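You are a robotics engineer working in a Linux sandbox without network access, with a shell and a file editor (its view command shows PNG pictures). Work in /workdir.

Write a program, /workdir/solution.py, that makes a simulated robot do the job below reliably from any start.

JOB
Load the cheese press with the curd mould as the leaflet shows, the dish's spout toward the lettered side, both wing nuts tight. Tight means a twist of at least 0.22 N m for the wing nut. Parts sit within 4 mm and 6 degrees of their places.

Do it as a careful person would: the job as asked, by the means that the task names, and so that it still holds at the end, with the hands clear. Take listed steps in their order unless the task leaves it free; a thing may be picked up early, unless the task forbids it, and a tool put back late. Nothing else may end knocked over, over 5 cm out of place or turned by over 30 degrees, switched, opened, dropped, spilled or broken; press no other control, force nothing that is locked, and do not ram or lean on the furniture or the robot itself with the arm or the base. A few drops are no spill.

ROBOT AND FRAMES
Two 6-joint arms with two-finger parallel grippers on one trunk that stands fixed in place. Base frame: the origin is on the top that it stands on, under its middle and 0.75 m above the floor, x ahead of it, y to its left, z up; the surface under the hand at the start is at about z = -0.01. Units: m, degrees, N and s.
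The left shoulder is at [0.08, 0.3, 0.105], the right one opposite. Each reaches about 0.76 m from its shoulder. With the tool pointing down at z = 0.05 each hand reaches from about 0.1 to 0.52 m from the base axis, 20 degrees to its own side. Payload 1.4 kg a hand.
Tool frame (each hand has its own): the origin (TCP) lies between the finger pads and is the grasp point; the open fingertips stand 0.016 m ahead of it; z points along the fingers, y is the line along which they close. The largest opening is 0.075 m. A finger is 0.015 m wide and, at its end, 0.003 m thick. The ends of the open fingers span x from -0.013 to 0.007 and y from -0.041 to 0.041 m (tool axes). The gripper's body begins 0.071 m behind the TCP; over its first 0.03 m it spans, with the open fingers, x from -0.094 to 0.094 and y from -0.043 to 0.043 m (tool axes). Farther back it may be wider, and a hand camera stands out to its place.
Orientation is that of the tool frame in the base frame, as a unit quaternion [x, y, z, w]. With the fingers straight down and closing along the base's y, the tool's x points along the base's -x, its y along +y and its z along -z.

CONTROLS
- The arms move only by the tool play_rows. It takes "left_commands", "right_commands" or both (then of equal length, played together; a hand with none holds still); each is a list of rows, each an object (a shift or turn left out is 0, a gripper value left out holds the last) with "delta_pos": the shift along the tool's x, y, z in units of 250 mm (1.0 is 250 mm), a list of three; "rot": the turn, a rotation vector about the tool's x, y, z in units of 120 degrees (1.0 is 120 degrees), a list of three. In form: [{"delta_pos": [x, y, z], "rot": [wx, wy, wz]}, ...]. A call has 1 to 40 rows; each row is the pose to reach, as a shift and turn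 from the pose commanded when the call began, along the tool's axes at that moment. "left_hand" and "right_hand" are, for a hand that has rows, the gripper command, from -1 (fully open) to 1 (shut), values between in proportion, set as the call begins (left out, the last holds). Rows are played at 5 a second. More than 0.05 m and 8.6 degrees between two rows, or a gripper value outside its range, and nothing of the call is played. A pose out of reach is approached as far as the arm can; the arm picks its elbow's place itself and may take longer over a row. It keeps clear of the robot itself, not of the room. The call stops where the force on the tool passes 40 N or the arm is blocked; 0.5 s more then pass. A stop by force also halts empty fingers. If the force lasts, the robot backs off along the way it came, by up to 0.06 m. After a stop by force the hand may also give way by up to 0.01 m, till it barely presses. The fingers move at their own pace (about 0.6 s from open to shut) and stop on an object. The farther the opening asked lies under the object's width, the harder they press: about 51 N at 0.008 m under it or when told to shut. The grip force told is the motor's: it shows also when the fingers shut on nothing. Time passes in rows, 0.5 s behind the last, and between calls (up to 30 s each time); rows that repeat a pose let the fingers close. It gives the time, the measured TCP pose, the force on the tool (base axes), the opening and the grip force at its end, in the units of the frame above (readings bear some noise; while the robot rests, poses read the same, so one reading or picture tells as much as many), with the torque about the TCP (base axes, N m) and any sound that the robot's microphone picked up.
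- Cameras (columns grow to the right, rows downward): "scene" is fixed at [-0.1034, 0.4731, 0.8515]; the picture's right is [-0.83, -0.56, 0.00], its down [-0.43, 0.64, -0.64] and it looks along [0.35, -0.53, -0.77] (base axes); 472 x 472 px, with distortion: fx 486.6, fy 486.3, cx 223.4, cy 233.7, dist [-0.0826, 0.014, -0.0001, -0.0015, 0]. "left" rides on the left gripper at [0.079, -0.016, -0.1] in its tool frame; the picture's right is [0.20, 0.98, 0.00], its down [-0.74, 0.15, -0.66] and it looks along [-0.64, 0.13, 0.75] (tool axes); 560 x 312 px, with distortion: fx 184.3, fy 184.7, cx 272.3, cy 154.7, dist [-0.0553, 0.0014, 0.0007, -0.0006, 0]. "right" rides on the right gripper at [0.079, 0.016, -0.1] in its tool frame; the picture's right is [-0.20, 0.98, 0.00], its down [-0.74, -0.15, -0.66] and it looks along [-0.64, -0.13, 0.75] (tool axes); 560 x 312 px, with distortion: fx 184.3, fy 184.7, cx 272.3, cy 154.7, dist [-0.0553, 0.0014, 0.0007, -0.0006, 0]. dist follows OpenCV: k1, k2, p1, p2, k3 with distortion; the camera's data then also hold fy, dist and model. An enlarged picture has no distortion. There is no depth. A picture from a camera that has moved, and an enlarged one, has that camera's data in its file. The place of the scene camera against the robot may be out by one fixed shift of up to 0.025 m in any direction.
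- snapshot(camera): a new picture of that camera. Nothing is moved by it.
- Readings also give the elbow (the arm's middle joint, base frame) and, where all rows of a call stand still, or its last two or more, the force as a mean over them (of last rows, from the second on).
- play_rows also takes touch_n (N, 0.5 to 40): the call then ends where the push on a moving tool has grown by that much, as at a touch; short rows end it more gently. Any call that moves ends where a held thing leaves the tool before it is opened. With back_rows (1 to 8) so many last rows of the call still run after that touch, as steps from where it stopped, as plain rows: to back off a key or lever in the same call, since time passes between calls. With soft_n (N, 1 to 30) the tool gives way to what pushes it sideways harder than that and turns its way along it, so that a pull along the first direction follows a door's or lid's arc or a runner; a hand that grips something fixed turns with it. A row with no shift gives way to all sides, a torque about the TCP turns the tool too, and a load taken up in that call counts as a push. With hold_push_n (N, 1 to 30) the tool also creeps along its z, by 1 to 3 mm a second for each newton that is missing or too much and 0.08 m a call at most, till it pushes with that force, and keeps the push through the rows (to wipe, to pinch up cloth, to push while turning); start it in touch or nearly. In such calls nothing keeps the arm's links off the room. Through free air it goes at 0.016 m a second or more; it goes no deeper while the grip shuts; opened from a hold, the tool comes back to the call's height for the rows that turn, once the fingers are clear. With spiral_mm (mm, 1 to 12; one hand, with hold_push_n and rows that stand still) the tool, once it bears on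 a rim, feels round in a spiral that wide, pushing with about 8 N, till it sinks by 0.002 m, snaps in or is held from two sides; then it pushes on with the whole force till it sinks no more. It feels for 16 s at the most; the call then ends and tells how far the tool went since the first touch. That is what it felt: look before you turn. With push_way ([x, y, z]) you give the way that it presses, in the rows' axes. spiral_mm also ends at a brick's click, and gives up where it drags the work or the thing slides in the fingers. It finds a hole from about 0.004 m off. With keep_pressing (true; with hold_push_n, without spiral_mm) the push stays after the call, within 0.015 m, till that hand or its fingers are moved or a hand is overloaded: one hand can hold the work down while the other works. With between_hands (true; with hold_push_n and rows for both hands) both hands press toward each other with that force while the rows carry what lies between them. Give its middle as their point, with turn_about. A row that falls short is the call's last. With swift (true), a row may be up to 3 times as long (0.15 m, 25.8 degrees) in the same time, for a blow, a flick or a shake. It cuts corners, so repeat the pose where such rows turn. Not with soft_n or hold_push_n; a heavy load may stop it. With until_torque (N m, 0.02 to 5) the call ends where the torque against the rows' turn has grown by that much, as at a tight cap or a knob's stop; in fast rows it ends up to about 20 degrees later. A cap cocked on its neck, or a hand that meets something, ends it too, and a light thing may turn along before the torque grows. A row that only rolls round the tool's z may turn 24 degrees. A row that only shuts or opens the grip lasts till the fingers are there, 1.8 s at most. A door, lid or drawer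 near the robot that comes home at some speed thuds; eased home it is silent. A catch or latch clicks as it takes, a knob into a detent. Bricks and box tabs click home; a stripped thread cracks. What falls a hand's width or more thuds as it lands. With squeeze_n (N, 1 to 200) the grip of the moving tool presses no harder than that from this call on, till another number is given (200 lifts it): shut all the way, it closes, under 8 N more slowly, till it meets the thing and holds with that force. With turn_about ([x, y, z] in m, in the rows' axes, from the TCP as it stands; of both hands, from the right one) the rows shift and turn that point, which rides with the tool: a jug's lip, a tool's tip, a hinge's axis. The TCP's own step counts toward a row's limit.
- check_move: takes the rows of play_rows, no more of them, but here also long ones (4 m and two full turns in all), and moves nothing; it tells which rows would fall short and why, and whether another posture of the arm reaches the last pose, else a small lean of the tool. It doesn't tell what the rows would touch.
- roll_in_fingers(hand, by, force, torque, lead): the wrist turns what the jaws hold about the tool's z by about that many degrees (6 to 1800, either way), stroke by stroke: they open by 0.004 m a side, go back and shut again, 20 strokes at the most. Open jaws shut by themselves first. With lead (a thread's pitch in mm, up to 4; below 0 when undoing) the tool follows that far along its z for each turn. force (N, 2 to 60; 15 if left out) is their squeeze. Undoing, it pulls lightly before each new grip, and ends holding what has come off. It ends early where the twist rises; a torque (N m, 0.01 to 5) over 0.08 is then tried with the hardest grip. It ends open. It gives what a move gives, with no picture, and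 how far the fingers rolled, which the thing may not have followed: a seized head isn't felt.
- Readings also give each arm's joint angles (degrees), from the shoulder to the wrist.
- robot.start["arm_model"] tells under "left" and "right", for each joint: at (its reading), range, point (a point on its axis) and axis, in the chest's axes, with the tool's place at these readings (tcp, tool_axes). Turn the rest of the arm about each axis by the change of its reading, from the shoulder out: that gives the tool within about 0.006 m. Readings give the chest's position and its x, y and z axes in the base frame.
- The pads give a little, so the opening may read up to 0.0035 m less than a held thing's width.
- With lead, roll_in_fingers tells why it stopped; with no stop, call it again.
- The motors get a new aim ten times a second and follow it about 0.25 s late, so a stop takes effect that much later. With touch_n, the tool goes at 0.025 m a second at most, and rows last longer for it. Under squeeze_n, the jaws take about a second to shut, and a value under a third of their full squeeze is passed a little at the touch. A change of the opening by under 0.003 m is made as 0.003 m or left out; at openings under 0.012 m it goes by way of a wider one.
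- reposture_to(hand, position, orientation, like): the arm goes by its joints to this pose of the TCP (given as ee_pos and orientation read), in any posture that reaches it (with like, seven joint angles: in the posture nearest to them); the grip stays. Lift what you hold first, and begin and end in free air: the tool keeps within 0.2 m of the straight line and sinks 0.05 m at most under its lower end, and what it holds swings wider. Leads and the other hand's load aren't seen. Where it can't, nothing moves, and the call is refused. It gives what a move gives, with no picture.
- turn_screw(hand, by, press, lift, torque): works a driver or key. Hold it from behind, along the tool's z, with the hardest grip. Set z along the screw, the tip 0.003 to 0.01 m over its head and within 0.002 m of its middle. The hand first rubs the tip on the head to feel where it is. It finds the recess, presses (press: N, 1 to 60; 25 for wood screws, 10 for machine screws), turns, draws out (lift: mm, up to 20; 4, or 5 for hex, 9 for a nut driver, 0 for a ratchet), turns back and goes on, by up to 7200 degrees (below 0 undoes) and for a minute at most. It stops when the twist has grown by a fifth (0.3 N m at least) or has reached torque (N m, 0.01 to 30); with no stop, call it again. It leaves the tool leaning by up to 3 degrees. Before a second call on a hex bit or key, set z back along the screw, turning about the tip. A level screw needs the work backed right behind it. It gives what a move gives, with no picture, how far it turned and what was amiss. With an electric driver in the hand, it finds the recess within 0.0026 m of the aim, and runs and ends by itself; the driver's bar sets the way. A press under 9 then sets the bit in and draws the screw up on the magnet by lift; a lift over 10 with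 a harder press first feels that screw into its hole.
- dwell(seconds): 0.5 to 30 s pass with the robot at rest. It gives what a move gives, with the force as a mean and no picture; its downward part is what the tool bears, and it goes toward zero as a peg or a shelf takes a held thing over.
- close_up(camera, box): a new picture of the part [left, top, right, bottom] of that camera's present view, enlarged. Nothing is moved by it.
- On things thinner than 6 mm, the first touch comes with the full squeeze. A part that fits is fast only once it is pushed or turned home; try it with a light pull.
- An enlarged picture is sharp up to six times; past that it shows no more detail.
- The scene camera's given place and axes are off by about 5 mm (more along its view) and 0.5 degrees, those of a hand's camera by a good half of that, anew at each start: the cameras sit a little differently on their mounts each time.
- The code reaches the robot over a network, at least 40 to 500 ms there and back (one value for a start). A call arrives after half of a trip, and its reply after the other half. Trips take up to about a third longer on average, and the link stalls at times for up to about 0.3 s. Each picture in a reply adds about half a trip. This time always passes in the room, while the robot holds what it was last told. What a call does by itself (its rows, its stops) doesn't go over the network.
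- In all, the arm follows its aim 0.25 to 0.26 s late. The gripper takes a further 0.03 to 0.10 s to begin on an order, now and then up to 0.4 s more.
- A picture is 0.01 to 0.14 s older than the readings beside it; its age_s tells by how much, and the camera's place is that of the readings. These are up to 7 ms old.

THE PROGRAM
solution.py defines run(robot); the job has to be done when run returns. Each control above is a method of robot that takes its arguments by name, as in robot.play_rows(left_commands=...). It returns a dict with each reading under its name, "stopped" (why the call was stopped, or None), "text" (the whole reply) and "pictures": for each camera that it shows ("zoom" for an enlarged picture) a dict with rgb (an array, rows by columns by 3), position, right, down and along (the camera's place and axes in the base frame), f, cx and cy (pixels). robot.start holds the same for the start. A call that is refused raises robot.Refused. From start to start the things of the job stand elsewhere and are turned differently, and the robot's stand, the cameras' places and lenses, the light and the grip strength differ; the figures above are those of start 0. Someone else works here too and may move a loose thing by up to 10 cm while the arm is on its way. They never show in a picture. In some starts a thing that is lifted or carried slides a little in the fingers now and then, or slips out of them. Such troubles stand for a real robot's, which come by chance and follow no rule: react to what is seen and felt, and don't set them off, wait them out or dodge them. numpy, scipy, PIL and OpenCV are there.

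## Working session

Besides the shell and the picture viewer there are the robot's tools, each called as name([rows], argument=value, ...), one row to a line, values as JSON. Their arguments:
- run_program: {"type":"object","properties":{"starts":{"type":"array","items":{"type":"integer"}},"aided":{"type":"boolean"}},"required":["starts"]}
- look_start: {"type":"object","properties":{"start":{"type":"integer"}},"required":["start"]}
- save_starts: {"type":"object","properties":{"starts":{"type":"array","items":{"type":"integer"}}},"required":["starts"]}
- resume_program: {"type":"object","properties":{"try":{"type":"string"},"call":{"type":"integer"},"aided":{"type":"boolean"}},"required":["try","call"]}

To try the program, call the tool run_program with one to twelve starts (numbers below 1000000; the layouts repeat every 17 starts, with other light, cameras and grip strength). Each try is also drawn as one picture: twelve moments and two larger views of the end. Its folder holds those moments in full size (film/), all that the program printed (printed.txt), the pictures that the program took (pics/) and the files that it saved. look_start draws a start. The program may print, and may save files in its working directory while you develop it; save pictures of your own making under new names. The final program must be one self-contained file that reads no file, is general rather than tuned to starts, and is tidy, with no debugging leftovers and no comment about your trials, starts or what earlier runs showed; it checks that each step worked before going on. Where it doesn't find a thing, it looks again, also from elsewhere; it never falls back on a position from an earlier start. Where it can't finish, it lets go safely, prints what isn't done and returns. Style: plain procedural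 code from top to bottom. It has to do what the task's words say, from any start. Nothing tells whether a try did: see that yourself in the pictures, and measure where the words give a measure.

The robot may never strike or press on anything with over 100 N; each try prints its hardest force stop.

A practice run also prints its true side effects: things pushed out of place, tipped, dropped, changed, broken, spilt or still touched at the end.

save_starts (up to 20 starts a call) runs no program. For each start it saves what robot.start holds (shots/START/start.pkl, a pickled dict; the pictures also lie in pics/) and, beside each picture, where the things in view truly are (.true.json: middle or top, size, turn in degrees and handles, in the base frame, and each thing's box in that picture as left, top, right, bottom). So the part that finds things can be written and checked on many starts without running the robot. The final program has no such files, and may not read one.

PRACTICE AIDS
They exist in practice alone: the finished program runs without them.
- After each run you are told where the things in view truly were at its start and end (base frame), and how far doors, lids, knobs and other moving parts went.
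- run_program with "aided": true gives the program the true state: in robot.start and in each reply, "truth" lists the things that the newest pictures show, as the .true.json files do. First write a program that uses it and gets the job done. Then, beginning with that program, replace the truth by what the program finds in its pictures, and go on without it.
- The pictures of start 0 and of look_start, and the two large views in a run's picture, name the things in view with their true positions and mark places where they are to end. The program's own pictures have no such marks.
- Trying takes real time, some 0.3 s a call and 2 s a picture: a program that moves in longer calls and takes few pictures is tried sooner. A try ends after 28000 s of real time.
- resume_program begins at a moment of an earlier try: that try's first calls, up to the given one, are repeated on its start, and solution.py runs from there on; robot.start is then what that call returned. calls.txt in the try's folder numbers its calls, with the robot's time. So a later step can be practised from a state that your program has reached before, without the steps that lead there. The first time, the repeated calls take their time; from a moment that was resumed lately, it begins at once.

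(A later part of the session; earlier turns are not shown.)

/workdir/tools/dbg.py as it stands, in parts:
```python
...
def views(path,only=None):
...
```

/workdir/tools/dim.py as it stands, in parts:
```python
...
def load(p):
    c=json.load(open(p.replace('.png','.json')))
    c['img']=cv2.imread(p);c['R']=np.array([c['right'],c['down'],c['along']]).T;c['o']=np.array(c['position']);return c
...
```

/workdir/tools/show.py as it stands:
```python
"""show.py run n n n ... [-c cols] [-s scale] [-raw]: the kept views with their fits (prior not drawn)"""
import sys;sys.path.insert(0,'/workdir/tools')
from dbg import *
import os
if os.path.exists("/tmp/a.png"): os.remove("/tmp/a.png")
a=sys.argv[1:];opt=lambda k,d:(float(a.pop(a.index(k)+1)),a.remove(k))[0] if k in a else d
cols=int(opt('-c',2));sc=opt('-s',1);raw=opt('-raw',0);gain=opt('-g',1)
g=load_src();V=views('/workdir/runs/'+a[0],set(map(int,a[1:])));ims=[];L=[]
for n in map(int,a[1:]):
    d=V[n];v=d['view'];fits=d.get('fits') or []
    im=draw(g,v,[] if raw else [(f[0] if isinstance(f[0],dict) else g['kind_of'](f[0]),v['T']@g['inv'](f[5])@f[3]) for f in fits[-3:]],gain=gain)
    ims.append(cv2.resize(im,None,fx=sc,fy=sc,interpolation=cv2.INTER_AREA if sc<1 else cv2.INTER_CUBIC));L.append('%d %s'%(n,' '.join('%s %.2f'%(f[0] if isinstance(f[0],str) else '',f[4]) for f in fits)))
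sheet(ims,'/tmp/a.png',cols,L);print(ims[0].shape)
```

```bash
cd /workdir && sed -n '/CHECKPOINT block/,$p' runs/023_start2/log.txt | grep -v "best_fit\|glide" | cut -c1-130 | sed -n '3,75p'
```

```text
[ 376.5] best_grip bar 2.8 left b20
[ 376.5] best_grip bar 2.8 left b20
[ 376.5] best_grip bar 2.8 left b20
[ 378.7]  jaws left 0.060 -> 0.0597 0N call 176
[ 393.5]   travel right True q[-130.   11.   68.   81.   90.    0.] miss [ 0.7  4.6 -2.1  1.2 -0.3 -0.3]
[ 409.6]  travel left True q[76. 38. 55. 69. 94. 11.] miss [-1.1 -1.7 -2.5  0.   0.1 -0.3]
[ 409.6]   fit_part #74 bar share 0.82 step [-5.5 -5.4  8.3 -1.   0.4  0.2]
[ 409.6]  observe bar True [-164.4 -264.6   -0. ] y19.0 t0.1
[ 421.8]  settle left off 1.4 [-0.   0.3 -2.3  0.3  0.  -0.1]
[ 421.8]   fit_part #75 bar share 0.79 step [1.1 0.2 1.  0.1 0.2 0.2]
[ 421.8]  observe bar True [-164.  -264.8    0.1] y19.1 t0.1
[ 426.8]  settle left off 1.1 [ 0.3  1.   0.3  0.1 -0.1  0. ]
[ 443.9]  settle left off 1.0 [-0.5  0.8  0.4  0.1  0.  -0.1]
[ 445.3]  jaws left 0.000 -> 0.0374 56N call 192
[ 447.6]   fit_part #76 bar share 0.71 step [ 0.2  0.1 -0.5 -0.   0.2 -0.7]
[ 447.6]  check_hold True part [-165.2 -259.4   24. ] y18.2 t2.3
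[ 447.6] take bar True
[ 454.4] travel left True q[ 28.   8.  74.  84.  73. -52.] miss [ 1.7  2.5 -2.9  1.1  0.8  0.3]
[ 455.4]  fit_part #77 bar share 0.74 step [ 0.3 -0.  -0.  -0.  -0.2  0.1]
[ 455.4] check_hold True part [ 31.8  -0.5 195.8] y-0.2 t2.2
[ 455.4] sight_press True [ 0.2  0.6 -0.3 -1.8  0.1 -1.6]
[ 457.4]  fit_part #79,80,81 bar share 0.73 step [ 0.1  0.  -0.   0.   0.1  0.1]
[ 457.4] check_hold True part [ 33.5  -0.4 176.1] y0.1 t0.2
[ 457.4] sight_press True [ 0.2  0.6 -0.3 -1.9  0.1 -1.7]
[ 459.9] settle left off 1.9 [ 1.1 -0.  -1.4  0.4  0.   0. ]
[ 459.9]  fit_part #83 bar share 0.71 step [-0.1 -0.   0.   0.  -0.3 -0.1]
[ 459.9] check_hold True part [  1.   -0.  180.3] y-0.1 t0.5
[ 459.9] sight_press True [ 0.2  0.6 -0.3 -2.   0.  -1.7]
[ 479.6] settle left off 1.5 [-0.1 -0.7  1.5 -0.2 -0.3 -0.1]
[ 479.6]  fit_part #85 bar share 0.71 step [ 0.   0.  -0.   0.  -0.1  0. ]
[ 479.6] check_hold True part [ -0.1  -0.8 174.7] y-0.1 t0.5
[ 479.6] sight_press True [ 0.3  0.6 -0.2 -2.  -0.  -1.7]
[ 499.2] settle left off 0.8 [ 0.1  0.4  0.9 -0.  -0.1  0.1]
[ 499.2]  fit_part #87 bar share 0.71 step [ 0.  0. -0.  0. -0.  0.]
[ 499.2] check_hold True part [  0.3   0.4 173.9] y0.1 t0.1
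[ 499.2] sight_press True [ 0.3  0.6 -0.2 -2.  -0.  -1.8]
[ 504.6]  ease left miss [-0.8  0.2  2.5 -0.3 -0.5 -0.1] F[ 0.  0. -1.]
[ 504.6] sink True lifted 23.3 of 27
[ 511.3] ease left miss [-0.9 -0.6 22.4 -1.9 -2.9 -0.1] F[-1.  2.  9.]
[ 515.5]  fit_part #89 bar share 0.73 step [-0.   0.8 -1.7  3.2  0.6  0.3]
[ 515.5] check_hold True part [ 32.   -0.1 193.7] y0.5 t2.4
[ 515.5] sight_press True [ 0.4  0.5 -0.2 -1.8  0.1 -1.6]
[ 517.3]  fit_part #91,92,93 bar share 0.74 step [ 0.1  0.   0.  -0.   0.3  0.1]
[ 517.3] check_hold True part [ 31.9   0.3 177.9] y0.1 t0.5
[ 517.3] sight_press True [ 0.5  0.6 -0.4 -1.8  0.1 -1.7]
[ 524.7] settle left off 1.1 [-0.2  0.7  1.4 -0.  -0.2 -0. ]
[ 524.7]  fit_part #95 bar share 0.72 step [-0.2 -0.   0.   0.  -0.2 -0.1]
[ 524.7] check_hold True part [ -0.2   0.7 183.4] y-0.1 t0.4
[ 524.7] sight_press True [ 0.5  0.6 -0.4 -1.9  0.1 -1.7]
[ 545.8] settle left off 0.5 [ 0.3  0.1  0.6 -0.  -0.1 -0.1]
[ 545.8]  fit_part #97 bar share 0.71 step [ 0.  -0.  -0.1  0.   0.   0. ]
[ 545.8] check_hold True part [  0.3   0.1 173.6] y-0.0 t0.1
[ 545.8] sight_press True [ 0.4  0.6 -0.4 -1.8  0.1 -1.8]
[ 551.1]  ease left miss [ 0.6 -1.4  2.2 -0.  -0.2 -0.1] F[1. 0. 0.]
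[ 551.1] sink True lifted 22.3 of 27
[ 557.9] ease left miss [ 1.1 -1.6 22.2 -1.9 -3.   0. ] F[-0.  0.  9.]
[ 561.8]  fit_part #99 bar share 0.73 step [-0.1  0.9 -1.7  3.3  0.4  0.1]
[ 561.8] check_hold True part [ 32.5   0.9 193.4] y0.1 t3.2
[ 561.8] sight_press True [ 0.4  0.5 -0.4 -1.7 -0.1 -1.7]
[ 564.0]  fit_part #101,102,103 bar share 0.74 step [ 0.2  0.   0.  -0.   0.3  0.1]
[ 564.0] check_hold True part [ 34.1  -0.7 177.8] y0.2 t0.3
[ 564.0] sight_press True [ 0.2  0.5 -0.4 -1.7 -0.1 -1.7]
[ 566.8] settle left off 1.6 [-0.1 -0.7  1.5 -0.3 -0.  -0.1]
[ 566.8]  fit_part #105 bar share 0.72 step [-0.2 -0.   0.  -0.  -0.2 -0.1]
[ 566.8] check_hold True part [ -0.4  -0.8 183.7] y-0.3 t0.3
[ 566.8] sight_press True [ 0.1  0.5 -0.3 -1.8  0.  -1.9]
[ 568.4] settle left off 0.5 [ 0.  -0.1  0.8  0.1 -0.3  0.1]
[ 568.4]  fit_part #107 bar share 0.74 step [ 0.  -0.  -0.  -0.  -0.1 -0. ]
[ 568.4] check_hold True part [  0.2  -0.1 173.8] y0.0 t0.4
[ 568.4] sight_press True [ 0.2  0.5 -0.2 -1.7  0.  -2. ]
[ 573.8]  ease left miss [-0.1  0.2  2.2  0.  -0.2  0. ] F[2. 0. 0.]
[ 573.8] sink True lifted 22.2 of 27
[ 580.6] ease left miss [-0.2 -0.3 22.3 -1.6 -3.   0.1] F[ 0.  1. 10.]
```

```bash
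cd /workdir && python3 tools/show.py 023_start2 91 92 93 94 97 98 -c 2 -s 1
```

```text
(312, 560, 3)
```

View /tmp/a.png

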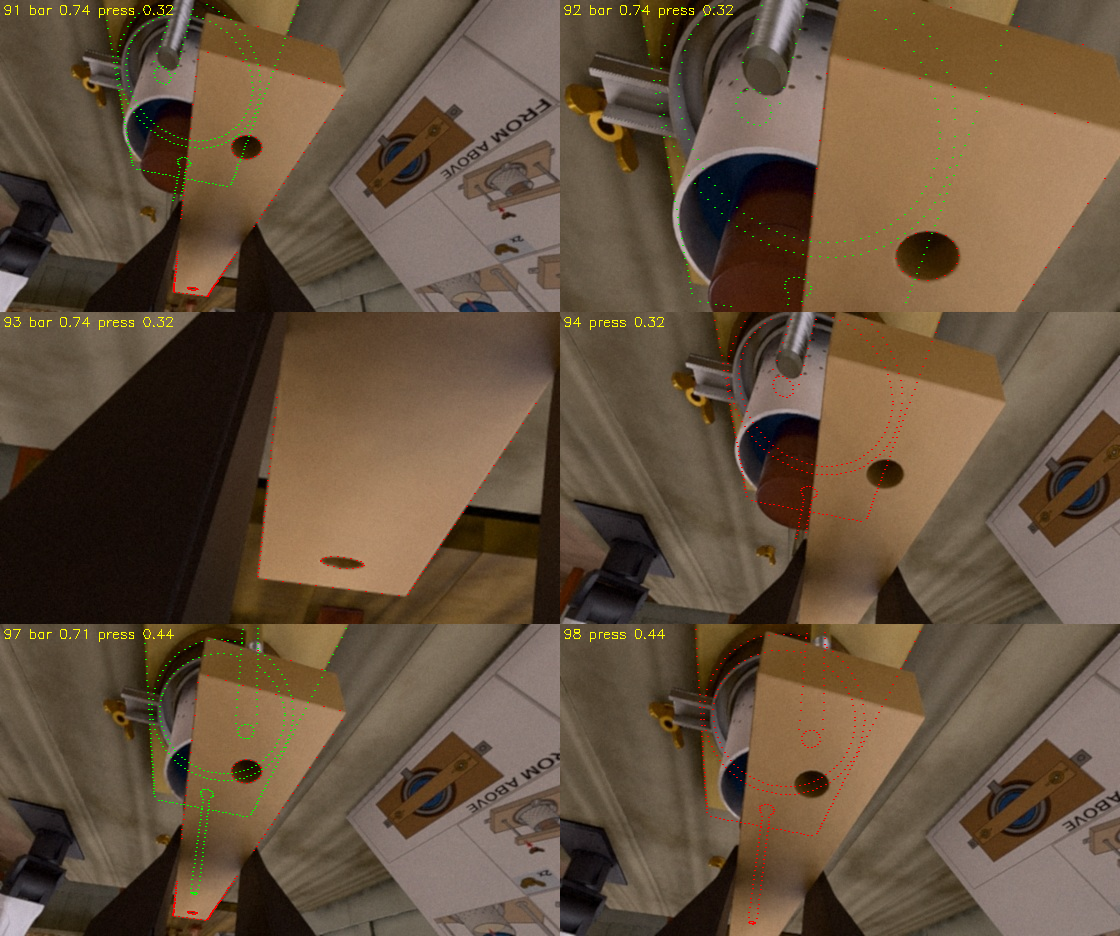

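```bash
cd /workdir && sed -n '1,150p' src/c_vision.py; grep "best_fit" runs/023_start2/log.txt | tail -32 | head -12
```

```text
# ---------------------------------------------------------------- pictures

def make_view(picture):
    T = np.eye(4)
    u, _, vt = np.linalg.svd(np.array([picture['right'], picture['down'], picture['along']]).T)
    T[:3, :3], T[:3, 3] = u @ vt, picture['position']
    rgb = np.asarray(picture['rgb'], np.float32) / 255
    lab = cv2.GaussianBlur(cv2.cvtColor(rgb, cv2.COLOR_RGB2LAB), (0, 0), 0.9)
    return dict(T=T, lab=lab, rgb=rgb, f=np.array([picture['f'], picture.get('fy', picture['f'])]),
                centre=np.array([picture['cx'], picture['cy']]), dist=picture.get('dist'), cover=[])


def pixel(view, P):
    q = carry(inv(view['T']), P)
    xy = q[..., :2] / np.maximum(q[..., 2:], 1e-3)
    if view['dist'] is not None:
        r2 = np.minimum(np.sum(xy ** 2, -1, keepdims=True), 5.0)
        xy = xy * (1 + view['dist'][0] * r2 + view['dist'][1] * r2 ** 2)
    return xy * view['f'] + view['centre']


def in_picture(view, uv, border=2):
    h, w = view['lab'].shape[:2]
    return np.all((uv >= border) & (uv < (w - 1 - border, h - 1 - border)), axis=-1)


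def sample(image, uv):
    uv = np.asarray(uv, np.float32)
    return cv2.remap(image, uv[..., 0], uv[..., 1], cv2.INTER_LINEAR, borderMode=cv2.BORDER_REPLICATE)


def traced(view, body, T, others=()):
    """The body's visible edge points at pose T: place, pixel, outward normal in the picture, light side."""
    eye = view['T'][:3, 3]
    P, along, out, light = outline(body, carry(inv(T), eye))
    P, along, out = carry(T, P), along @ T[:3, :3].T, out @ T[:3, :3].T
    uv = pixel(view, P)
    shown = in_picture(view, uv, 4)
    for other, U in list(others) + view['cover']:
        shown &= ~hidden(other, carry(inv(U), eye), carry(inv(U), P))
    way = pixel(view, P + 1e-4 * along) - uv
    normal = unit(way[:, ::-1] * (1, -1))
    normal *= np.sign(np.sum(normal * (pixel(view, P + 1e-4 * out) - uv), 1) + 1e-12)[:, None]
    return P[shown], uv[shown], normal[shown], light[shown]


def edge_profiles(view, uv, normal, light, reach):
    """Across each edge point: where the picture has edges that run the same way, and how clear they are."""
    s = np.arange(-np.ceil(reach) - 1, np.ceil(reach) + 1.1, 1.0)
    spots = uv[:, None] + normal[:, None] * s[:, None]
    side = 1.5 * normal[:, None, ::-1] * (1, -1)
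    a, b, c = (sample(view['lab'], spots + k * side) for k in (-1, 0, 1))
    across = np.gradient(a + b + c, axis=1) / 3
    size = np.linalg.norm(across, axis=2)
    lengthwise = np.linalg.norm(c - a, axis=2) / 3
    clear = size ** 2 / (size ** 2 + 1.5 ** 2 + 3 * lengthwise ** 2) * (0.6 + 0.4 * size / (size + 5))
    clear *= np.where(light[:, None] * across[..., 0] < 0, 0.1, 1.0)
    left, mid, right = size[:, :-2], size[:, 1:-1], size[:, 2:]
    peak = (mid >= left) & (mid > right) & in_picture(view, spots[:, 1:-1], 1)
    where = s[1:-1] + np.clip(0.5 * (right - left) / np.maximum(2 * mid - left - right, 1e-6), -0.5, 0.5)
    return where, clear[:, 1:-1] * peak


def spread_of(across, up, tilt, yaw):
    """The covariance of a pose that may be off by so many m and degrees."""
    return np.diag(np.maximum([across, across, up, tilt, tilt, yaw], 1e-5) ** 2)


def refine(views, body, T, cov, reach=0.006, others=(), anchor=None):
    """Fits the body's edges to the pictures from pose T on; cov tells how far it may be from anchor.

    Gives the pose, the share of its edges that were found, and the information
    that the pictures hold on the pose.
    """
    anchor = T if anchor is None else anchor
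    prior = np.linalg.inv(cov)
    share, info = 0.0, np.zeros((6, 6))
    for width in np.r_[np.geomspace(reach, 0.0008, 5), 0.0004]:
        rows = []
        for view in views:
            P, uv, normal, light = traced(view, body, T, others)
            if len(P) < 4:
                continue
            rate = np.stack([np.sum((pixel(view, P + 1e-4 * e) - uv) * normal, 1) / 1e-4 for e in np.eye(3)], 1)
            J = np.c_[rate, np.radians(np.cross(P - T[:3, 3], rate))]
            spread = np.maximum(0.5 * width * np.linalg.norm(rate, axis=1), 0.8)
            rows.append((J, spread, *edge_profiles(view, uv, normal, light, min(2.5 * spread.max() + 1, 60))))
        if not rows:
            return T, 0.0, np.zeros((6, 6))
        step, offset = np.zeros(6), gap(anchor, T)
        for _ in range(8):
            info, pull, found = np.zeros((6, 6)), np.zeros(6), []
            for J, spread, where, clear in rows:
                miss = where - (J @ step)[:, None]
                vote = clear * np.exp(-0.5 * (miss / spread[:, None]) ** 2)
                total = vote.sum(1)
                weight = total / (total + 0.3) / (3 * spread ** 2)
                info += J.T @ (J * weight[:, None])
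                pull += J.T @ (weight * np.sum(vote * miss, 1) / (total + 1e-9))
                found.append(np.max(clear * np.exp(-0.5 * (miss / (spread[:, None] + 0.4)) ** 4), 1))
            step += np.linalg.solve(info + prior, pull - prior @ (offset + step))
        T, share = nudged(T, step), float(np.mean(np.concatenate(found)))
    return T, share, info


def agreement(view, body, T, others=(), within=0.001):
    """The share of the body's edges that the picture shows within so much of pose T."""
    _, uv, normal, light = traced(view, body, T, others)
    if len(uv) < 4:
        return 0.0
    reach = max(1.2, within * view['f'][0] / np.linalg.norm(T[:3, 3] - view['T'][:3, 3]))
    where, clear = edge_profiles(view, uv, normal, light, 1.5 * reach)
    return float(np.sum(np.max(clear * np.exp(-0.5 * (where / reach) ** 2), 1)) / (len(uv) + 5))


def slide(view, body, T, span, turns=(0,), others=(), keep=3):
    """The best few poses for the body's edges within span of T, shifted level and turned about the vertical."""
    scale = view['f'][0] / np.linalg.norm(T[:3, 3] - view['T'][:3, 3])
    pitch = max(span / 14, 1.2 / scale)
    lab = cv2.GaussianBlur(view['lab'], (0, 0), max(0.5, 0.25 * pitch * scale))
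    field = cv2.GaussianBlur(edge_field(lab), (0, 0), 0.5 * pitch * scale)
    n = int(np.ceil(span / pitch))
    grid = np.stack(np.meshgrid(*[np.arange(-n, n + 1) * pitch] * 2, [0.0]), -1).reshape(-1, 3)
    tried = []
    for angle in turns:
        U = nudged(T, np.r_[0, 0, 0, 0, 0, angle])
        P, _, normal, light = traced(dict(view, lab=np.empty((10 ** 5, 10 ** 5, 0)), centre=view['centre'] + 5e4), body, U, others)
        if len(P) < 8:
            continue
        P, normal = P[::len(P) // 150 + 1], normal[::len(P) // 150 + 1]
        uv = pixel(view, P + grid[:, None])
        double = np.c_[normal[:, 0] ** 2 - normal[:, 1] ** 2, 2 * normal[:, 0] * normal[:, 1]]
        score = np.mean(np.sum(sample(field, uv) * double, 2) * in_picture(view, uv), 1)
        tried += [(score[k], np.r_[grid[k], 0, 0, angle]) for k in np.argsort(-score)[:40]]
    best = []
    for _, step in sorted(tried, key=lambda t: -t[0]):
        if all(np.linalg.norm(step[:2] - b[:2]) > 2.5 * pitch or abs(step[5] - b[5]) > 12 for b in best):
            best.append(step)
            if len(best) == keep:
                break
    return [nudged(T, step) for step in best]


def edge_field(lab):
    """Thin edges as vectors of twice their direction's angle, so that either light side counts alike."""
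    gx, gy = (cv2.Sobel(lab, cv2.CV_32F, *k, scale=0.125) for k in ((1, 0), (0, 1)))
    field = np.dstack([np.sum(gx * gx - gy * gy, 2), np.sum(2 * gx * gy, 2)])
    power = np.sum(gx * gx + gy * gy, 2)
    return field / (power + cv2.GaussianBlur(power, (0, 0), 3) + 1.0)[..., None]

[ 132.2]  best_fit #28,26,27 press share 0.53 step [ 2.3  0.3  2.5 -0.2 -0.4 -0.3]
[ 143.0]  best_fit #31,29,30 press share 0.53 step [ 0.4 -0.1 -0.1 -0.1  0.  -0.1]
[ 164.0]  best_fit #34,32,33 press share 0.52 step [ 0.5 -0.5 -0.4 -0.1 -0.  -0.1]
[ 173.1]   best_fit #36,35 press share 0.55 step [ 1.   1.  -1.1  0.1  0.2  0.5]
[ 198.3]  best_fit #37 press share 0.62 step [ 0.8  3.3  8.3 -0.4  2.2 -1.6]
[ 198.3]  best_fit #37 press share 0.66 step [-0.5 -0.   0.1 -0.  -0.  -0. ]
[ 265.3]  best_fit #48,46,47 press share 0.52 step [-1.3 -3.7  2.2  0.8  0.2  0.6]
[ 276.0]  best_fit #51,49,50 press share 0.56 step [-1.1  1.3 -0.1  0.2  0.   0.4]
[ 281.6]  best_fit #54,52,53 press share 0.55 step [-0.7  0.5 -0.1  0.1  0.1  0.1]
[ 297.0]   best_fit #56,55 press share 0.59 step [-0.   0.1 -1.1 -0.  -0.   0.2]
[ 321.5]  best_fit #62,60,61 press share 0.59 step [ 1.4  4.3  5.4  0.8 -0.4 -0.9]
[ 324.8]  best_fit #65,63,64 press share 0.62 step [-2.6  1.4 -0.9 -0.   0.2  0.6]
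```

```bash
cd /workdir && grep "best_fit" runs/023_start2/log.txt | sed -n '/#78/,$p' | head -4;  for s in 8 12; do echo == $s; sed -n '/CHECKPOINT block/,/CHECKPOINT bar/p' runs/023_start$s/log.txt | grep  "best_fit\|sink\|stir\|seated\|take \|best_grip\|ease" | uniq | cut -c1-120 | head -40; done; grep -h "best_fit" runs/023_start*/log.txt | awk '{for(i=1;i<=NF;i++) if($i=="share") print int($(i+1)*20)/20}' | sort -n | uniq -c
```

```text
[ 455.4]  best_fit #78,77 press share 0.41 step [-0.  -0.4 -1.6  0.4  0.1  0.5]
[ 457.4]  best_fit #82,79,80,81 press share 0.36 step [0.2 0.  0.2 0.  0.  0.2]
[ 459.9]  best_fit #84,83 press share 0.44 step [-0.7  0.6 -0.   0.1  0.  -0. ]
[ 479.6]  best_fit #86,85 press share 0.46 step [ 0.9  0.5  0.2 -0.  -0.1  0.2]
== 8
[ 448.5] best_grip bar 2.6 right b25
[ 488.6] take bar True
[ 497.5]  best_fit #85,84 press share 0.41 step [-1.6  6.   4.   1.   0.  -0.1]
[ 497.5]  best_fit #85,84 press share 0.45 step [-0.3  0.6 -0.3  0.1  0.1 -0.1]
[ 500.7]  best_fit #89,86,87,88 press share 0.43 step [-2.8  1.5  0.7  0.1  0.2  0.3]
[ 515.5]  best_fit #91,90 press share 0.48 step [ 0.8 -0.8 -1.4 -0.2  0.1 -0.2]
[ 533.5]  best_fit #93,92 press share 0.47 step [ 0.4 -0.6 -0.4 -0.1  0.1 -0.1]
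[ 540.0]  best_fit #95,94 press share 0.45 step [ 0.7 -0.3 -0.  -0.  -0.  -0.1]
[ 546.4]  ease right miss [-0.1  1.  -4.8 -0.6  0.5 -0. ] F[2. 2. 0.]
[ 546.4] sink True lifted 15.8 of 27
[ 553.7] ease right miss [ 0.2  2.5  3.   0.4 -0.2  0.1] F[2. 2. 2.]
[ 557.5]   best_fit #97,96 press share 0.48 step [ 0.9 -1.7  4.9 -0.3 -0.7  0.1]
[ 557.5] seated bar False [('press bar', [0.302, 0.079, 0.149], 89.0)]
[ 557.5] best_grip bar 3.0 left b25
[ 610.9] take bar True
[ 614.7]  best_fit #102,101 press share 0.46 step [-1.5  4.   0.1  0.3  0.4  0.1]
[ 617.7]  best_fit #106,103,104,105 press share 0.42 step [ 0.2  1.7 -0.5  0.3  0.2  0.3]
[ 632.3]  best_fit #108,107 press share 0.55 step [-0.7  1.7 -0.4  0.4 -0.1 -0. ]
[ 655.0]  best_fit #110,109 press share 0.53 step [ 1.  -1.1  0.5 -0.1 -0.1  0.2]
[ 671.4]  best_fit #112,111 press share 0.53 step [-0.2  0.1  0.   0.1  0.1  0. ]
[ 677.9]  ease left miss [ 1.7 -1.  -0.8  0.   0.2  0.1] F[ 2. -1. -1.]
[ 677.9] sink True lifted 19.2 of 27
[ 684.8] ease left miss [ 1.1 -0.8 -0.   0.   0.1 -0.1] F[ 2. -1.  0.]
[ 688.6]   best_fit #114,113 press share 0.50 step [-1.3  0.3 -3.   0.4  0.5 -0.1]
[ 688.6] seated bar True [('press bar', [0.302, 0.079, 0.149], 89.0)]
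== 12
[ 556.9] best_grip bar 3.7 right b25
[ 611.7] take bar True
[ 620.6]  best_fit #107,105 press share 0.38 step [-3.   8.7 -0.5  1.1  0.9 -0.2]
[ 620.6]  best_fit #107,105 press share 0.45 step [-0.6  1.  -1.   0.2  0.3  0.1]
[ 623.8]  best_fit #111,108,109,110 press share 0.37 step [-4.5  0.9  0.5  0.2  0.8  0.1]
[ 636.4]  best_fit #113,112 press share 0.58 step [-1.4 -1.5  0.8  0.   0.3  0. ]
[ 657.6]  best_fit #115,114 press share 0.59 step [-2.3 -1.4 -0.4 -0.2  0.2  0.1]
[ 678.8]  best_fit #117,116 press share 0.56 step [ 0.  -0.   0.4  0.1  0.  -0.1]
[ 700.1]  best_fit #119,118 press share 0.58 step [-0.6 -1.   0.3 -0.1  0.1 -0.1]
[ 721.3]  best_fit #121,120 press share 0.60 step [-0.1 -0.6  0.4 -0.   0.  -0. ]
[ 747.3]  ease right miss [16.8  4.9  7.7  2.7 -4.2  1.9] F[7. 1. 1.]
[ 754.7]  stir [19.3  5.1  5.1  4.3 -5.1  1.6] F[ 3. -4. -4.]
[ 761.9]  stir [19.6  4.9  4.9  4.3 -5.   1.4] F[ 6. -2. -2.]
[ 761.9] sink False lifted 30.0 of 27
[ 765.7]  best_fit #123,122 press share 0.73 step [ 7.6 -1.7  0.9  0.2 -0.4 -0.7]
[ 767.9]  best_fit #127,124,125,126 press share 0.70 step [ 0.3 -0.8  0.1 -0.   0.1 -0. ]
[ 780.3]  best_fit #129,128 press share 0.65 step [-0.4  0.7  0.7  0.1 -0.1  0.2]
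[ 801.2]  best_fit #131,130 press share 0.63 step [ 0.1  0.4  0.4  0.1 -0.1  0.1]
[ 821.1]  best_fit #133,132 press share 0.63 step [ 0.2 -0.6 -0.2 -0.1 -0.  -0. ]
[ 836.1]  best_fit #135,134 press share 0.62 step [-0.7  0.2 -0.  -0.  -0.   0.1]
[ 841.4]  ease right miss [ 0.7 -1.3  7.3  0.3 -0.6 -0.3] F[2. 3. 7.]
[ 848.6]  stir [ 0.8  0.1  8.4  1.1 -0.8 -0.3] F[-4. -4. -1.]
[ 855.8]  stir [ 3.2  3.7  8.5  1.7 -1.1  0. ] F[-4. -6. -2.]
[ 855.8] sink False lifted 29.3 of 27
[ 859.4]  best_fit #137,136 press share 0.47 step [ 1.5  0.2 -1.  -0.1 -0.2  0.1]
[ 861.4]  best_fit #141,138,139,140 press share 0.48 step [-0.2  0.5 -0.6  0.   0.1  0.1]
[ 874.0]  best_fit #143,142 press share 0.65 step [-0.7  1.   0.4  0.1  0.   0. ]
[ 893.8]  best_fit #145,144 press share 0.62 step [-0.3  0.5  0.1  0.  -0.   0. ]
[ 899.3]  ease right miss [-0.  -0.9 10.9  1.1 -1.  -0.2] F[2. 2. 2.]
[ 906.5]  stir [ 0.5  0.2 10.   1.1 -1.  -0.3] F[-1. -2. -1.]
[ 913.7]  stir [-0.8  2.6  5.2  1.  -0.5 -0. ] F[-4. -5. -5.]
[ 913.7] sink False lifted 24.8 of 27
[ 918.0]  best_fit #147,146 press share 0.51 step [ 1.4 -0.7 -0.7 -0.1 -0.1 -0.1]
[ 920.1]  best_fit #151,148,149,150 press share 0.48 step [-0.8  0.2 -0.2  0.   0.2  0. ]
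[ 933.0]  best_fit #153,152 press share 0.65 step [-0.1  0.4  0.3  0.1 -0.  -0.1]
[ 952.8]  best_fit #155,154 press share 0.64 step [-1.   0.3  0.  -0.   0.   0. ]
[ 972.8]  best_fit #157,156 press share 0.66 step [ 0.2 -0.4 -0.1 -0.   0.  -0.1]
[ 978.1]  ease right miss [-0.3  0.4 -1.8 -0.1  0.4  0. ] F[ 0.  1. -1.]
[ 978.1] sink True lifted 18.4 of 27
[ 985.0] ease right miss [-1.   1.1  5.4  0.6 -0.2  0. ] F[-0. -0.  2.]
      1 0
      1 0.2
      3 0.25
      3 0.3
      9 0.35
     14 0.4
     47 0.45
     94 0.5
    170 0.55
     95 0.6
     54 0.65
     27 0.7
      9 0.75
      2 0.8
```

```bash
cd /workdir && python3 tools/show.py 023_start12 109 110 120 125 134 156 -c 2 -s 1
```

```text
(312, 560, 3)
```

View /tmp/a.png

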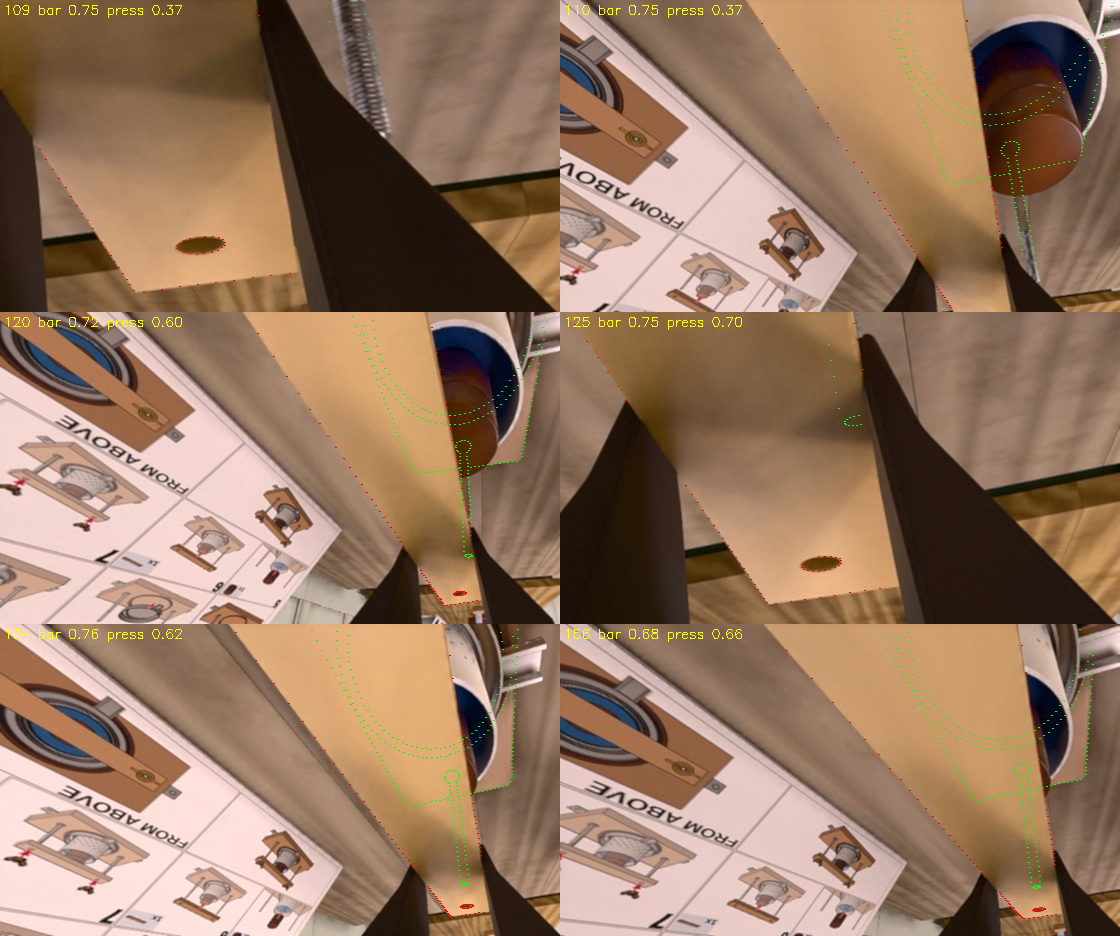

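```bash
cd /workdir && sed -n '/take bar True/,/761.9. sink/p' runs/023_start12/log.txt | grep  "travel\|settle\|glide\|check_hold" | cut -c1-120 | head -20; echo; sed -n '1,/CHECKPOINT bar/p' runs/023_start14/log.txt | grep "seated\|take \|stopover" | cut -c1-150; python3 - <<'E'
import pickle
V=pickle.load(open('/workdir/runs/023_start14/views.pkl','rb'))
last=None
for k,d in enumerate(V):
    for t in d['truth'] or []:
        if t['name']=='whey dish' and t['yaw']!=last: last=t['yaw'];print(k,d['tag'],t['centre'],t['yaw'],[ (f[0]) for f in d['fits'] if isinstance(f[0],str)])
E
```

```text
[ 618.8] travel right True q[ 51.  37.  36.  84.  75. -37.] miss [10.1 -4.   4.  -0.4 -1.   0.3]
[ 620.6] glide right False miss [13.4 -7.2  8.8  0.3 -1.7  0.1] F[2. 2. 1.]
[ 620.6] check_hold True part [ 46.   -6.3 207.4] y0.1 t5.7
[ 623.8] glide right True miss [ 3.5 -6.4 -5.2 -0.5 -0.  -0.2] F[0. 1. 0.]
[ 623.8] check_hold True part [ 35.5  -4.9 165.6] y-0.2 t4.9
[ 626.8]  glide right True miss [ 20.6  -3.7 -12.7  -1.7  -2.6  -0.1] F[ 3. -1. -5.]
[ 636.4] settle right off 20.0 [15.1  0.1 -0.1  0.1 -3.8  1.5]
[ 636.4] check_hold True part [ 17.3   0.5 181.9] y1.7 t6.7
[ 638.4]  glide right True miss [15.2  0.6  1.6  0.1 -4.4  2. ] F[6. 2. 2.]
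[ 657.6] settle right off 19.1 [13.1  2.2  2.6  0.9 -3.4  2.1]
[ 657.6] check_hold True part [ 15.3   2.9 175.4] y2.5 t5.9
[ 659.6]  glide right True miss [16.   3.2  3.   1.2 -4.2  2.4] F[ 3. -4. -4.]
[ 678.8] settle right off 21.6 [13.9  6.2  4.2  1.4 -4.1  2.3]
[ 678.8] check_hold True part [ 16.3   7.2 176.8] y2.6 t6.8
[ 680.9]  glide right True miss [14.5  4.8  0.4  1.1 -4.4  2.8] F[10.  7.  4.]
[ 700.1] settle right off 21.3 [14.7  5.8  2.7  1.3 -3.5  1.9]
[ 700.1] check_hold True part [ 16.8   6.7 175.3] y2.1 t6.8
[ 702.1]  glide right True miss [15.9  5.6  2.8  1.4 -4.   2.2] F[11.  6.  6.]
[ 721.3] settle right off 21.7 [14.   6.2  4.3  1.7 -3.9  2.3]
[ 721.3] check_hold True part [ 16.4   7.6 176.4] y2.8 t8.3

[  53.2] take dish False
[  85.2] take dish True
[ 143.4] seated dish True [('whey dish', [0.299, 0.027, 0.033], -155.0)]
[ 159.9] take mould True
[ 200.5] seated mould True [('curd mould', [0.305, 0.015, 0.066], 52.0)]
[ 254.2] take follower True
[ 335.3] seated follower True [('follower plate', [0.306, 0.015, 0.094], -72.0)]
[ 357.5] take block True
[ 415.6] seated block True [('pressure block', [0.306, 0.013, 0.113], 31.0)]
[ 437.8] take bar True
[ 504.6] seated bar True [('press bar', [0.306, 0.012, 0.147], 88.0)]
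0 scene [0.407, 0.375, 0.005] 44.0 []
27 left [0.293, 0.023, 0.06] -155.0 ['dish', 'press']
```

```bash
cd /workdir && sed -n '1,/CHECKPOINT dish/p' runs/023_start14/log.txt | grep "dish" | cut -c1-130 | head -24; sed -n '/take bar True/,/761.9. sink/p' runs/023_start12/log.txt | grep -A2 -B3 "glide right False" | cut -c1-330
```

```text
[  24.4]  fit_part #3 dish share 0.68 step [ -2.1   1.    3.1   0.2   0.1 -46.2]
[  24.4] identify scene dish [399.9 410.    0. ] y-46.2 t0.0
[  24.4] best_grip dish 3.4 left b0
[  24.4] best_grip dish 3.4 left b0
[  43.1] best_grip dish 3.5 left b5
[  43.1] best_grip dish 3.5 left b5
[  50.5]   fit_part #11 dish share 0.66 step [-7.7  0.1 -0.6 -0.6  0.5  0.3]
[  50.5]  observe dish True [ 79.  375.9  -0. ] y-44.4 t0.1
[  53.2]   fit_part #12 dish share 0.08 step [ 2.4  3.8  1.3  0.1 -0.4  8.3]
[  53.2]  observe dish False [ 79.  375.9   0. ] y-44.4 t0.0
[  53.2]   fit_part #13 dish share 0.11 step [ 3.7 23.5  0.3  0.  -0.2 11.8]
[  53.2]  observe dish False [ 79.  375.9   0. ] y-44.4 t0.0
[  53.2] take dish False
[  53.2]  fit_part #15 dish share 0.03 step [  0.    0.    0.   -0.    0.  -74.2]
[  53.2] identify scene dish no
[  53.2]  fit_part #16 dish share 0.02 step [ 0.   0.2 -0.1  0.  -0.  -2.4]
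[  53.2] identify scene dish no
[  53.2]  fit_part #17 dish share 0.04 step [ -12.1   -1.5   -1.5   -0.1    0.  -155.4]
[  53.2] identify scene dish no
[  61.1]  fit_part #19 dish share 0.22 step [  1.3   1.7  -0.2  -0.    0.  -38.3]
[  61.1] identify scene dish no
[  61.1]  fit_part #20 dish share 0.01 step [-0.  -0.4  0.1 -0.  -0.  -2. ]
[  61.1] identify scene dish no
[  61.1]  fit_part #21 dish share 0.05 step [ -12.5   -1.    -1.    -0.    -0.  -155.1]
[ 611.7] take bar True
[ 618.8] travel right True q[ 51.  37.  36.  84.  75. -37.] miss [10.1 -4.   4.  -0.4 -1.   0.3]
[ 620.6]  steady out of reach
[ 620.6] glide right False miss [13.4 -7.2  8.8  0.3 -1.7  0.1] F[2. 2. 1.]
[ 620.6]  fit_part #105 bar share 0.56 step [-0.1  0.2  2.5  0.6 -0.3 -0. ]
[ 620.6]  fit_part #106 bar share 0.60 step [-0.2  0.5  3.7 -0.3  0.  -0.1]
```

```bash
cd /workdir && sed -n '1,/CHECKPOINT dish/p' runs/023_start14/log.txt | grep "dish" | cut -c1-130 | sed -n '25,36p'; python3 tools/show.py 023_start14 14 18 23 24 -c 2 -s 0.8
```

```text
[  61.1] identify scene dish no
[  61.1]  fit_part #23 dish share 0.55 step [-1.  -0.   1.8 -0.2 -0.4 14.6]
[  61.1] identify left dish [449. 346.   0.] y14.6 t0.0
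[  61.1] best_grip dish 4.2 left b5
[  61.1] best_grip dish 4.2 left b5
[  61.1] best_grip dish 4.2 left b5
[  61.1] best_grip dish 4.2 left b5
[  70.5]   fit_part #24 dish share 0.55 step [-4.  -1.6  0.4 -0.3  0.2  0.9]
[  70.5]  observe dish True [129.3 312.2   0. ] y17.1 t0.0
[  73.1]   fit_part #25 dish share 0.55 step [ 3.   0.7 -0.1 -0.1  0.   1.6]
[  73.1]  observe dish True [130.5 312.6  -0. ] y18.5 t0.0
[  85.2]   fit_part #26 dish share 0.54 step [-2.1 -0.1  0.1  0.2 -0.4  0.6]
(378, 378, 3)
```

View /tmp/a.png

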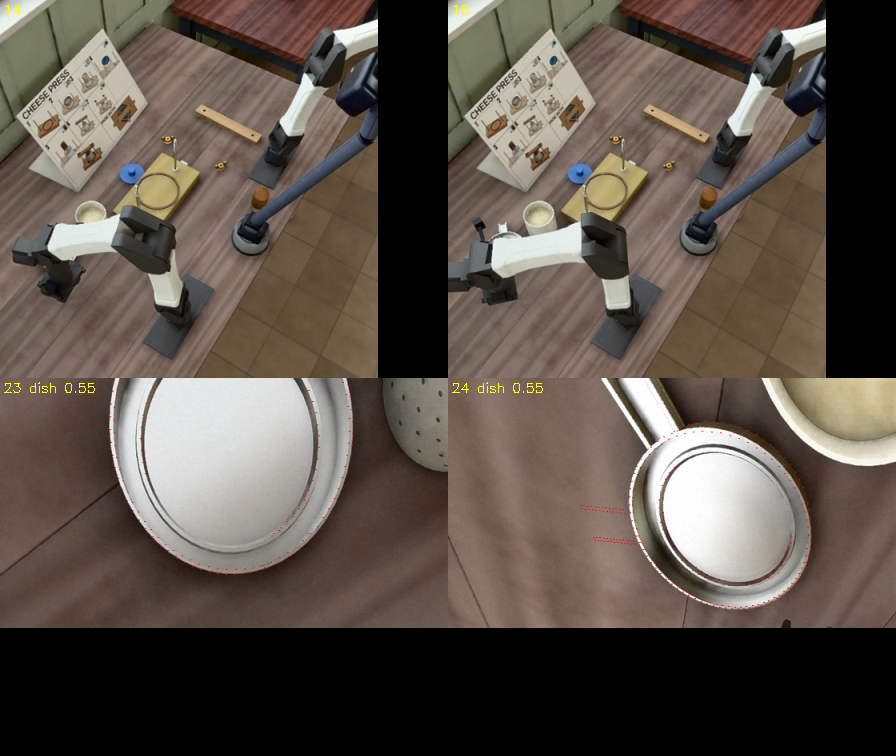

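```bash
cd /workdir && sed -n '/CHECKPOINT first nut/,$p' runs/023_start8/log.txt | grep "##\|ease\|stir\|check_hold\|STOP" | cut -c1-110 | head -30; for s in 0 9; do echo == $s; sed -n '/CHECKPOINT first nut/,$p' runs/023_start$s/log.txt | grep "## stroke\|screw_down" | tail -14 | cut -c1-100; done
```

```text
[1293.9]  check_hold True part [  11.1 -386.7   38.3] y22.6 t1.0
[1300.7]  check_hold True part [ 13.9 -94.4 202.1] y74.0 t0.1
[1319.9]  check_hold True part [  0.2 -94.4 182.8] y75.2 t0.6
[1337.9]  check_hold True part [  0.1 -95.2 175.1] y75.1 t0.4
[1344.5]  ease right miss [-0.   0.   3.1  0.2 -0.3 -0. ] F[ 1. -1.  2.]
[1352.8]  ease right miss [ 0.9 -0.3 -6.2 -0.8  0.6 -0.2] F[ 1. -1. -3.]
[1385.2]  note STOP stopped in row 11 (right hand): the torque grew by the amount asked; the commanded pose is
[1387.6] ## step 28.6 26.0 F[ 5.  4. -1.] M[0.14 0.09 0.56] o41.3
[1387.6] ## stroke -1 F[ 5.  4. -1.] M[0.14 0.09 0.56] o41.3
[1419.0] ## stroke 1 F[-1. -6. -0.] M[0.34 0.1  0.03] o42.3
[1440.5] ## stroke 71 F[-2. -5.  0.] M[-0.07  0.13  0.07] o14.3
[1450.3] ## stroke 177 F[-3. -6.  0.] M[0.04 0.12 0.09] o42.3
[1461.6] ## stroke 253 F[-1. -4.  0.] M[-0.05  0.1   0.1 ] o14.1
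[1471.3] ## stroke 359 F[-2. -6. -0.] M[0.11 0.11 0.08] o42.2
[1482.5] ## stroke 434 F[-1. -5. -0.] M[-0.08  0.06  0.07] o14.0
[1492.2] ## stroke 540 F[-1. -5. -1.] M[0.22 0.09 0.06] o42.3
[1503.5] ## stroke 615 F[-1. -4.  1.] M[-0.14  0.06  0.08] o13.9
[1513.0] ## stroke 721 F[-1. -5.  0.] M[0.32 0.08 0.09] o42.3
[1524.2] ## stroke 795 F[-1. -4.  0.] M[-0.16  0.05  0.08] o13.9
== 0
[1123.3] ## stroke 1535 F[-1. -4. -0.] M[ 0.18 -0.15  0.05] o13.9
[1132.8] ## stroke 1638 F[-0. -4. -0.] M[ 0.03 -0.01  0.07] o42.0
[1143.5] ## stroke 1715 F[-1. -4.  0.] M[-0.2   0.13  0.14] o13.9
[1153.9] ## stroke 1817 F[ 1. -4. -0.] M[0.15 0.02 0.29] o42.0
[1188.7] ## stroke 1894 F[-2. -2. -0.] M[-0.19 -0.37  0.56] o13.9
[1192.1] screw_down second nut True 1978
[1231.3] ## stroke 0 F[-0.  2. -2.] M[-0.09 -0.24  0.56] o13.9
[1234.7] screw_down second nut True 84
[1285.0] ## stroke -0 F[-6. -1. -0.] M[ 0.04 -0.52  0.71] o14.2
[1288.4] screw_down first nut True 13
[1356.4] ## stroke -0 F[-3. -2. -1.] M[ 0.09 -0.54  0.61] o13.9
[1359.8] screw_down second nut True 86
[1409.9] ## stroke -0 F[-6.  0.  0.] M[ 0.   -0.3   0.71] o14.2
[1413.1] screw_down first nut True 12
== 9
[3071.9] ## stroke 1721 F[-6.  2.  0.] M[ 0.06 -0.05  0.04] o14.1
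[3085.0] ## stroke 1722 F[-5.  3.  0.] M[ 0.   -0.07  0.09] o14.0
[3097.9] ## stroke 1721 F[-6.  2.  1.] M[ 0.13 -0.12  0.07] o14.0
[3111.1] ## stroke 1722 F[-4.  3. -1.] M[ 0.02 -0.08  0.09] o14.0
[3124.2] ## stroke 1722 F[-4.  2. -0.] M[ 0.05 -0.08  0.06] o14.1
[3141.6] ## stroke 1723 F[-4.  2. -1.] M[ 0.05 -0.14  0.38] o42.0
[3157.2] ## stroke 1823 F[ 0. -4.  3.] M[ 0.17 -0.02  0.56] o13.9
[3160.9] screw_down second nut True 1851
[3174.4] ## stroke 0 F[-1. -3. -3.] M[ 0.38 -0.06  0.61] o13.9
[3177.8] screw_down second nut True 18
[3203.2] ## stroke 1 F[ 1. -7.  3.] M[0.81 0.14 0.95] o14.1
[3206.3] screw_down first nut True 40
[3222.8] ## stroke 0 F[ 1. -6.  2.] M[ 0.51 -0.06  0.63] o13.9
[3226.2] screw_down second nut True 13
```

```bash
cd /workdir && for d in runs/023_start* runs/01[3-7]_start*; do [ -f $d/log.txt ] && echo "$(basename $d) $(grep -E " stir | sink |seated|start_thread" $d/log.txt | grep -v "File\|return\|if get" | awk '{sub(/^\[ *[0-9.]+\] */,""); if($1=="stir") printf "s"; else if($1=="sink") printf ($2=="True"?"+":"-"); else if($1=="seated") printf "%s%s ",substr($2,1,3),($3=="True"?"":"!"); else printf "N "}')"; done; sed -n '150,223p' src/c_vision.py
```

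```text
023_start0 +dis +mou +fol +blo +bar N sN 
023_start10 ss-s+dis +mou +fol +blo +bar N 
023_start11 s+dis +mou +fol +blo +bar N 
023_start12 +dis +mou +fol +blo ss-ss-ss-+bar N sN 
023_start14 +dis +mou +fol +blo +bar sN sN 
023_start16 +dis +mou +fol +blo ss-+bar sss
023_start2 +dis +mou +fol +blo ++++
023_start4 +dis +mou +fol +blo +bar N 
023_start5 +dis +mou +fol +blo +bar N 
023_start7 s+dis ss-+mou +fol +blo +bar N 
023_start8 +dis +mou +fol +blo +bar! +bar N N 
023_start9 +dis +mou +fol +blo +bar N N 
013_start10 
014_start5 
014_start6 
015_start3 
015_start4 
016_start0 
016_start1 +dis! +dis +mou +fol +blo +bar 
016_start10 s+dis +mou +fol +blo +bar 
016_start3 +dis +mou +fol +blo +bar 
017_start3 


def plan_view(view, z, pitch):
    """The picture as seen from straight above, true for things at height z, and each cell's place."""
    X, Y = np.meshgrid(np.arange(-0.15, 0.80, pitch), np.arange(-0.92, 0.92, pitch))
    P = np.dstack([X, Y, np.full_like(X, z)])
    uv = pixel(view, P)
    seen = in_picture(view, uv) & (carry(inv(view['T']), P)[..., 2] > 0.03)
    scale = view['f'][0] / abs(view['T'][2, 3] - z)
    return sample(cv2.GaussianBlur(view['lab'], (0, 0), max(0.3, 0.25 * pitch * scale)), uv), seen, P


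def likeness(kind, lab):
    """From 0 to 1, how well colours suit the part's top."""
    L, a, b = lab[..., 0], lab[..., 1], lab[..., 2]
    chroma = np.hypot(a, b)
    if kind == 'follower':
        return np.clip((-b - 10) / 12, 0, 1)
    if kind == 'nut':
        return np.clip((b - 16) / 16, 0, 1) * np.clip((b - a) / 12, 0, 1)
    if kind in ('dish', 'mould'):
        return np.clip((L - 25) / 25, 0, 1) * np.clip((38 - chroma) / 14, 0, 1) * np.clip((b + 25) / 10, 0, 1)
    if kind == 'block':
        return np.clip((a + b + 4) / 10, 0, 1)
    return np.clip((a + b - 2) / 12, 0, 1) * np.clip((L - 15) / 15, 0, 1)


# The height of each part's clearest level outline, and the turns that are searched.
OUTLINES = dict(press=(0.030, range(-90, 90, 4)), dish=(0.020, [0]), mould=(0.080, [0]), follower=(0.008, [0]),
                block=(0.050, [0]), bar=(0.018, range(-90, 90, 3)), nut=(0.011, [0]))


def sightings(view, kind, table, count):
    """The likeliest places of a part anywhere on the table, as (score, pose), best first."""
    z, turns = OUTLINES[kind]
    pitch = 0.002 if kind in ('nut', 'block') else 0.003
    lab, seen, P = plan_view(view, table + z, pitch)
    colour = likeness(kind, lab).astype(np.float32)
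    if kind == 'nut':
        yellow = np.where(seen, lab[..., 2] + 30 * colour, 0).astype(np.float32)
        spot = yellow - cv2.morphologyEx(yellow, cv2.MORPH_OPEN, np.ones((17, 17), np.uint8))
        best = cv2.GaussianBlur(spot, (0, 0), 3.5) / 40
        angle = np.zeros_like(best)
    else:
        field = cv2.GaussianBlur(edge_field(lab) * seen[..., None], (0, 0), 0.8).astype(np.float32)
        e = SHAPES[kind]['edges']
        e = e[(np.abs(e[:, 2] - z) < 0.0045) & (e[:, 5] == 0)]
        if kind == 'dish':
            e = e[np.hypot(e[:, 0], e[:, 1]) < 0.059]
        n = int(np.hypot(e[:, 0], e[:, 1]).max() / pitch) + 2
        best, angle = np.zeros(seen.shape, np.float32), np.zeros(seen.shape)
        for a in turns:
            R = turn(z=a)
            cells = np.round(carry(R, e[:, :3]) / pitch).astype(int) + n
            across = 2 * (np.arctan2(e[:, 4], e[:, 3]) + np.radians(a + 90))
            score = 0
            for k, part in enumerate((np.cos(across), np.sin(across))):
                kernel = np.zeros((2 * n + 1, 2 * n + 1), np.float32)
                np.add.at(kernel, (cells[:, 1], cells[:, 0]), part / len(e))
                score = score + cv2.filter2D(field[..., k], -1, kernel, borderType=cv2.BORDER_CONSTANT)
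            angle[score > best] = a
            best = np.maximum(best, score)
        best = 3 * best * (0.2 + 0.8 * cv2.blur(colour, (9, 9)))
    best = best * seen * (np.hypot(P[..., 0] - 0.06, np.abs(P[..., 1]) - 0.3) < 0.70)
    found = []
    for _ in range(count):
        k = np.unravel_index(np.argmax(best), best.shape)
        if best[k] <= 0:
            break
        found.append((float(best[k]), shift(P[k][0], P[k][1], table) @ turn(z=angle[k])))
        best[np.linalg.norm(P - P[k], axis=2) < 0.035] = 0
    return found
```

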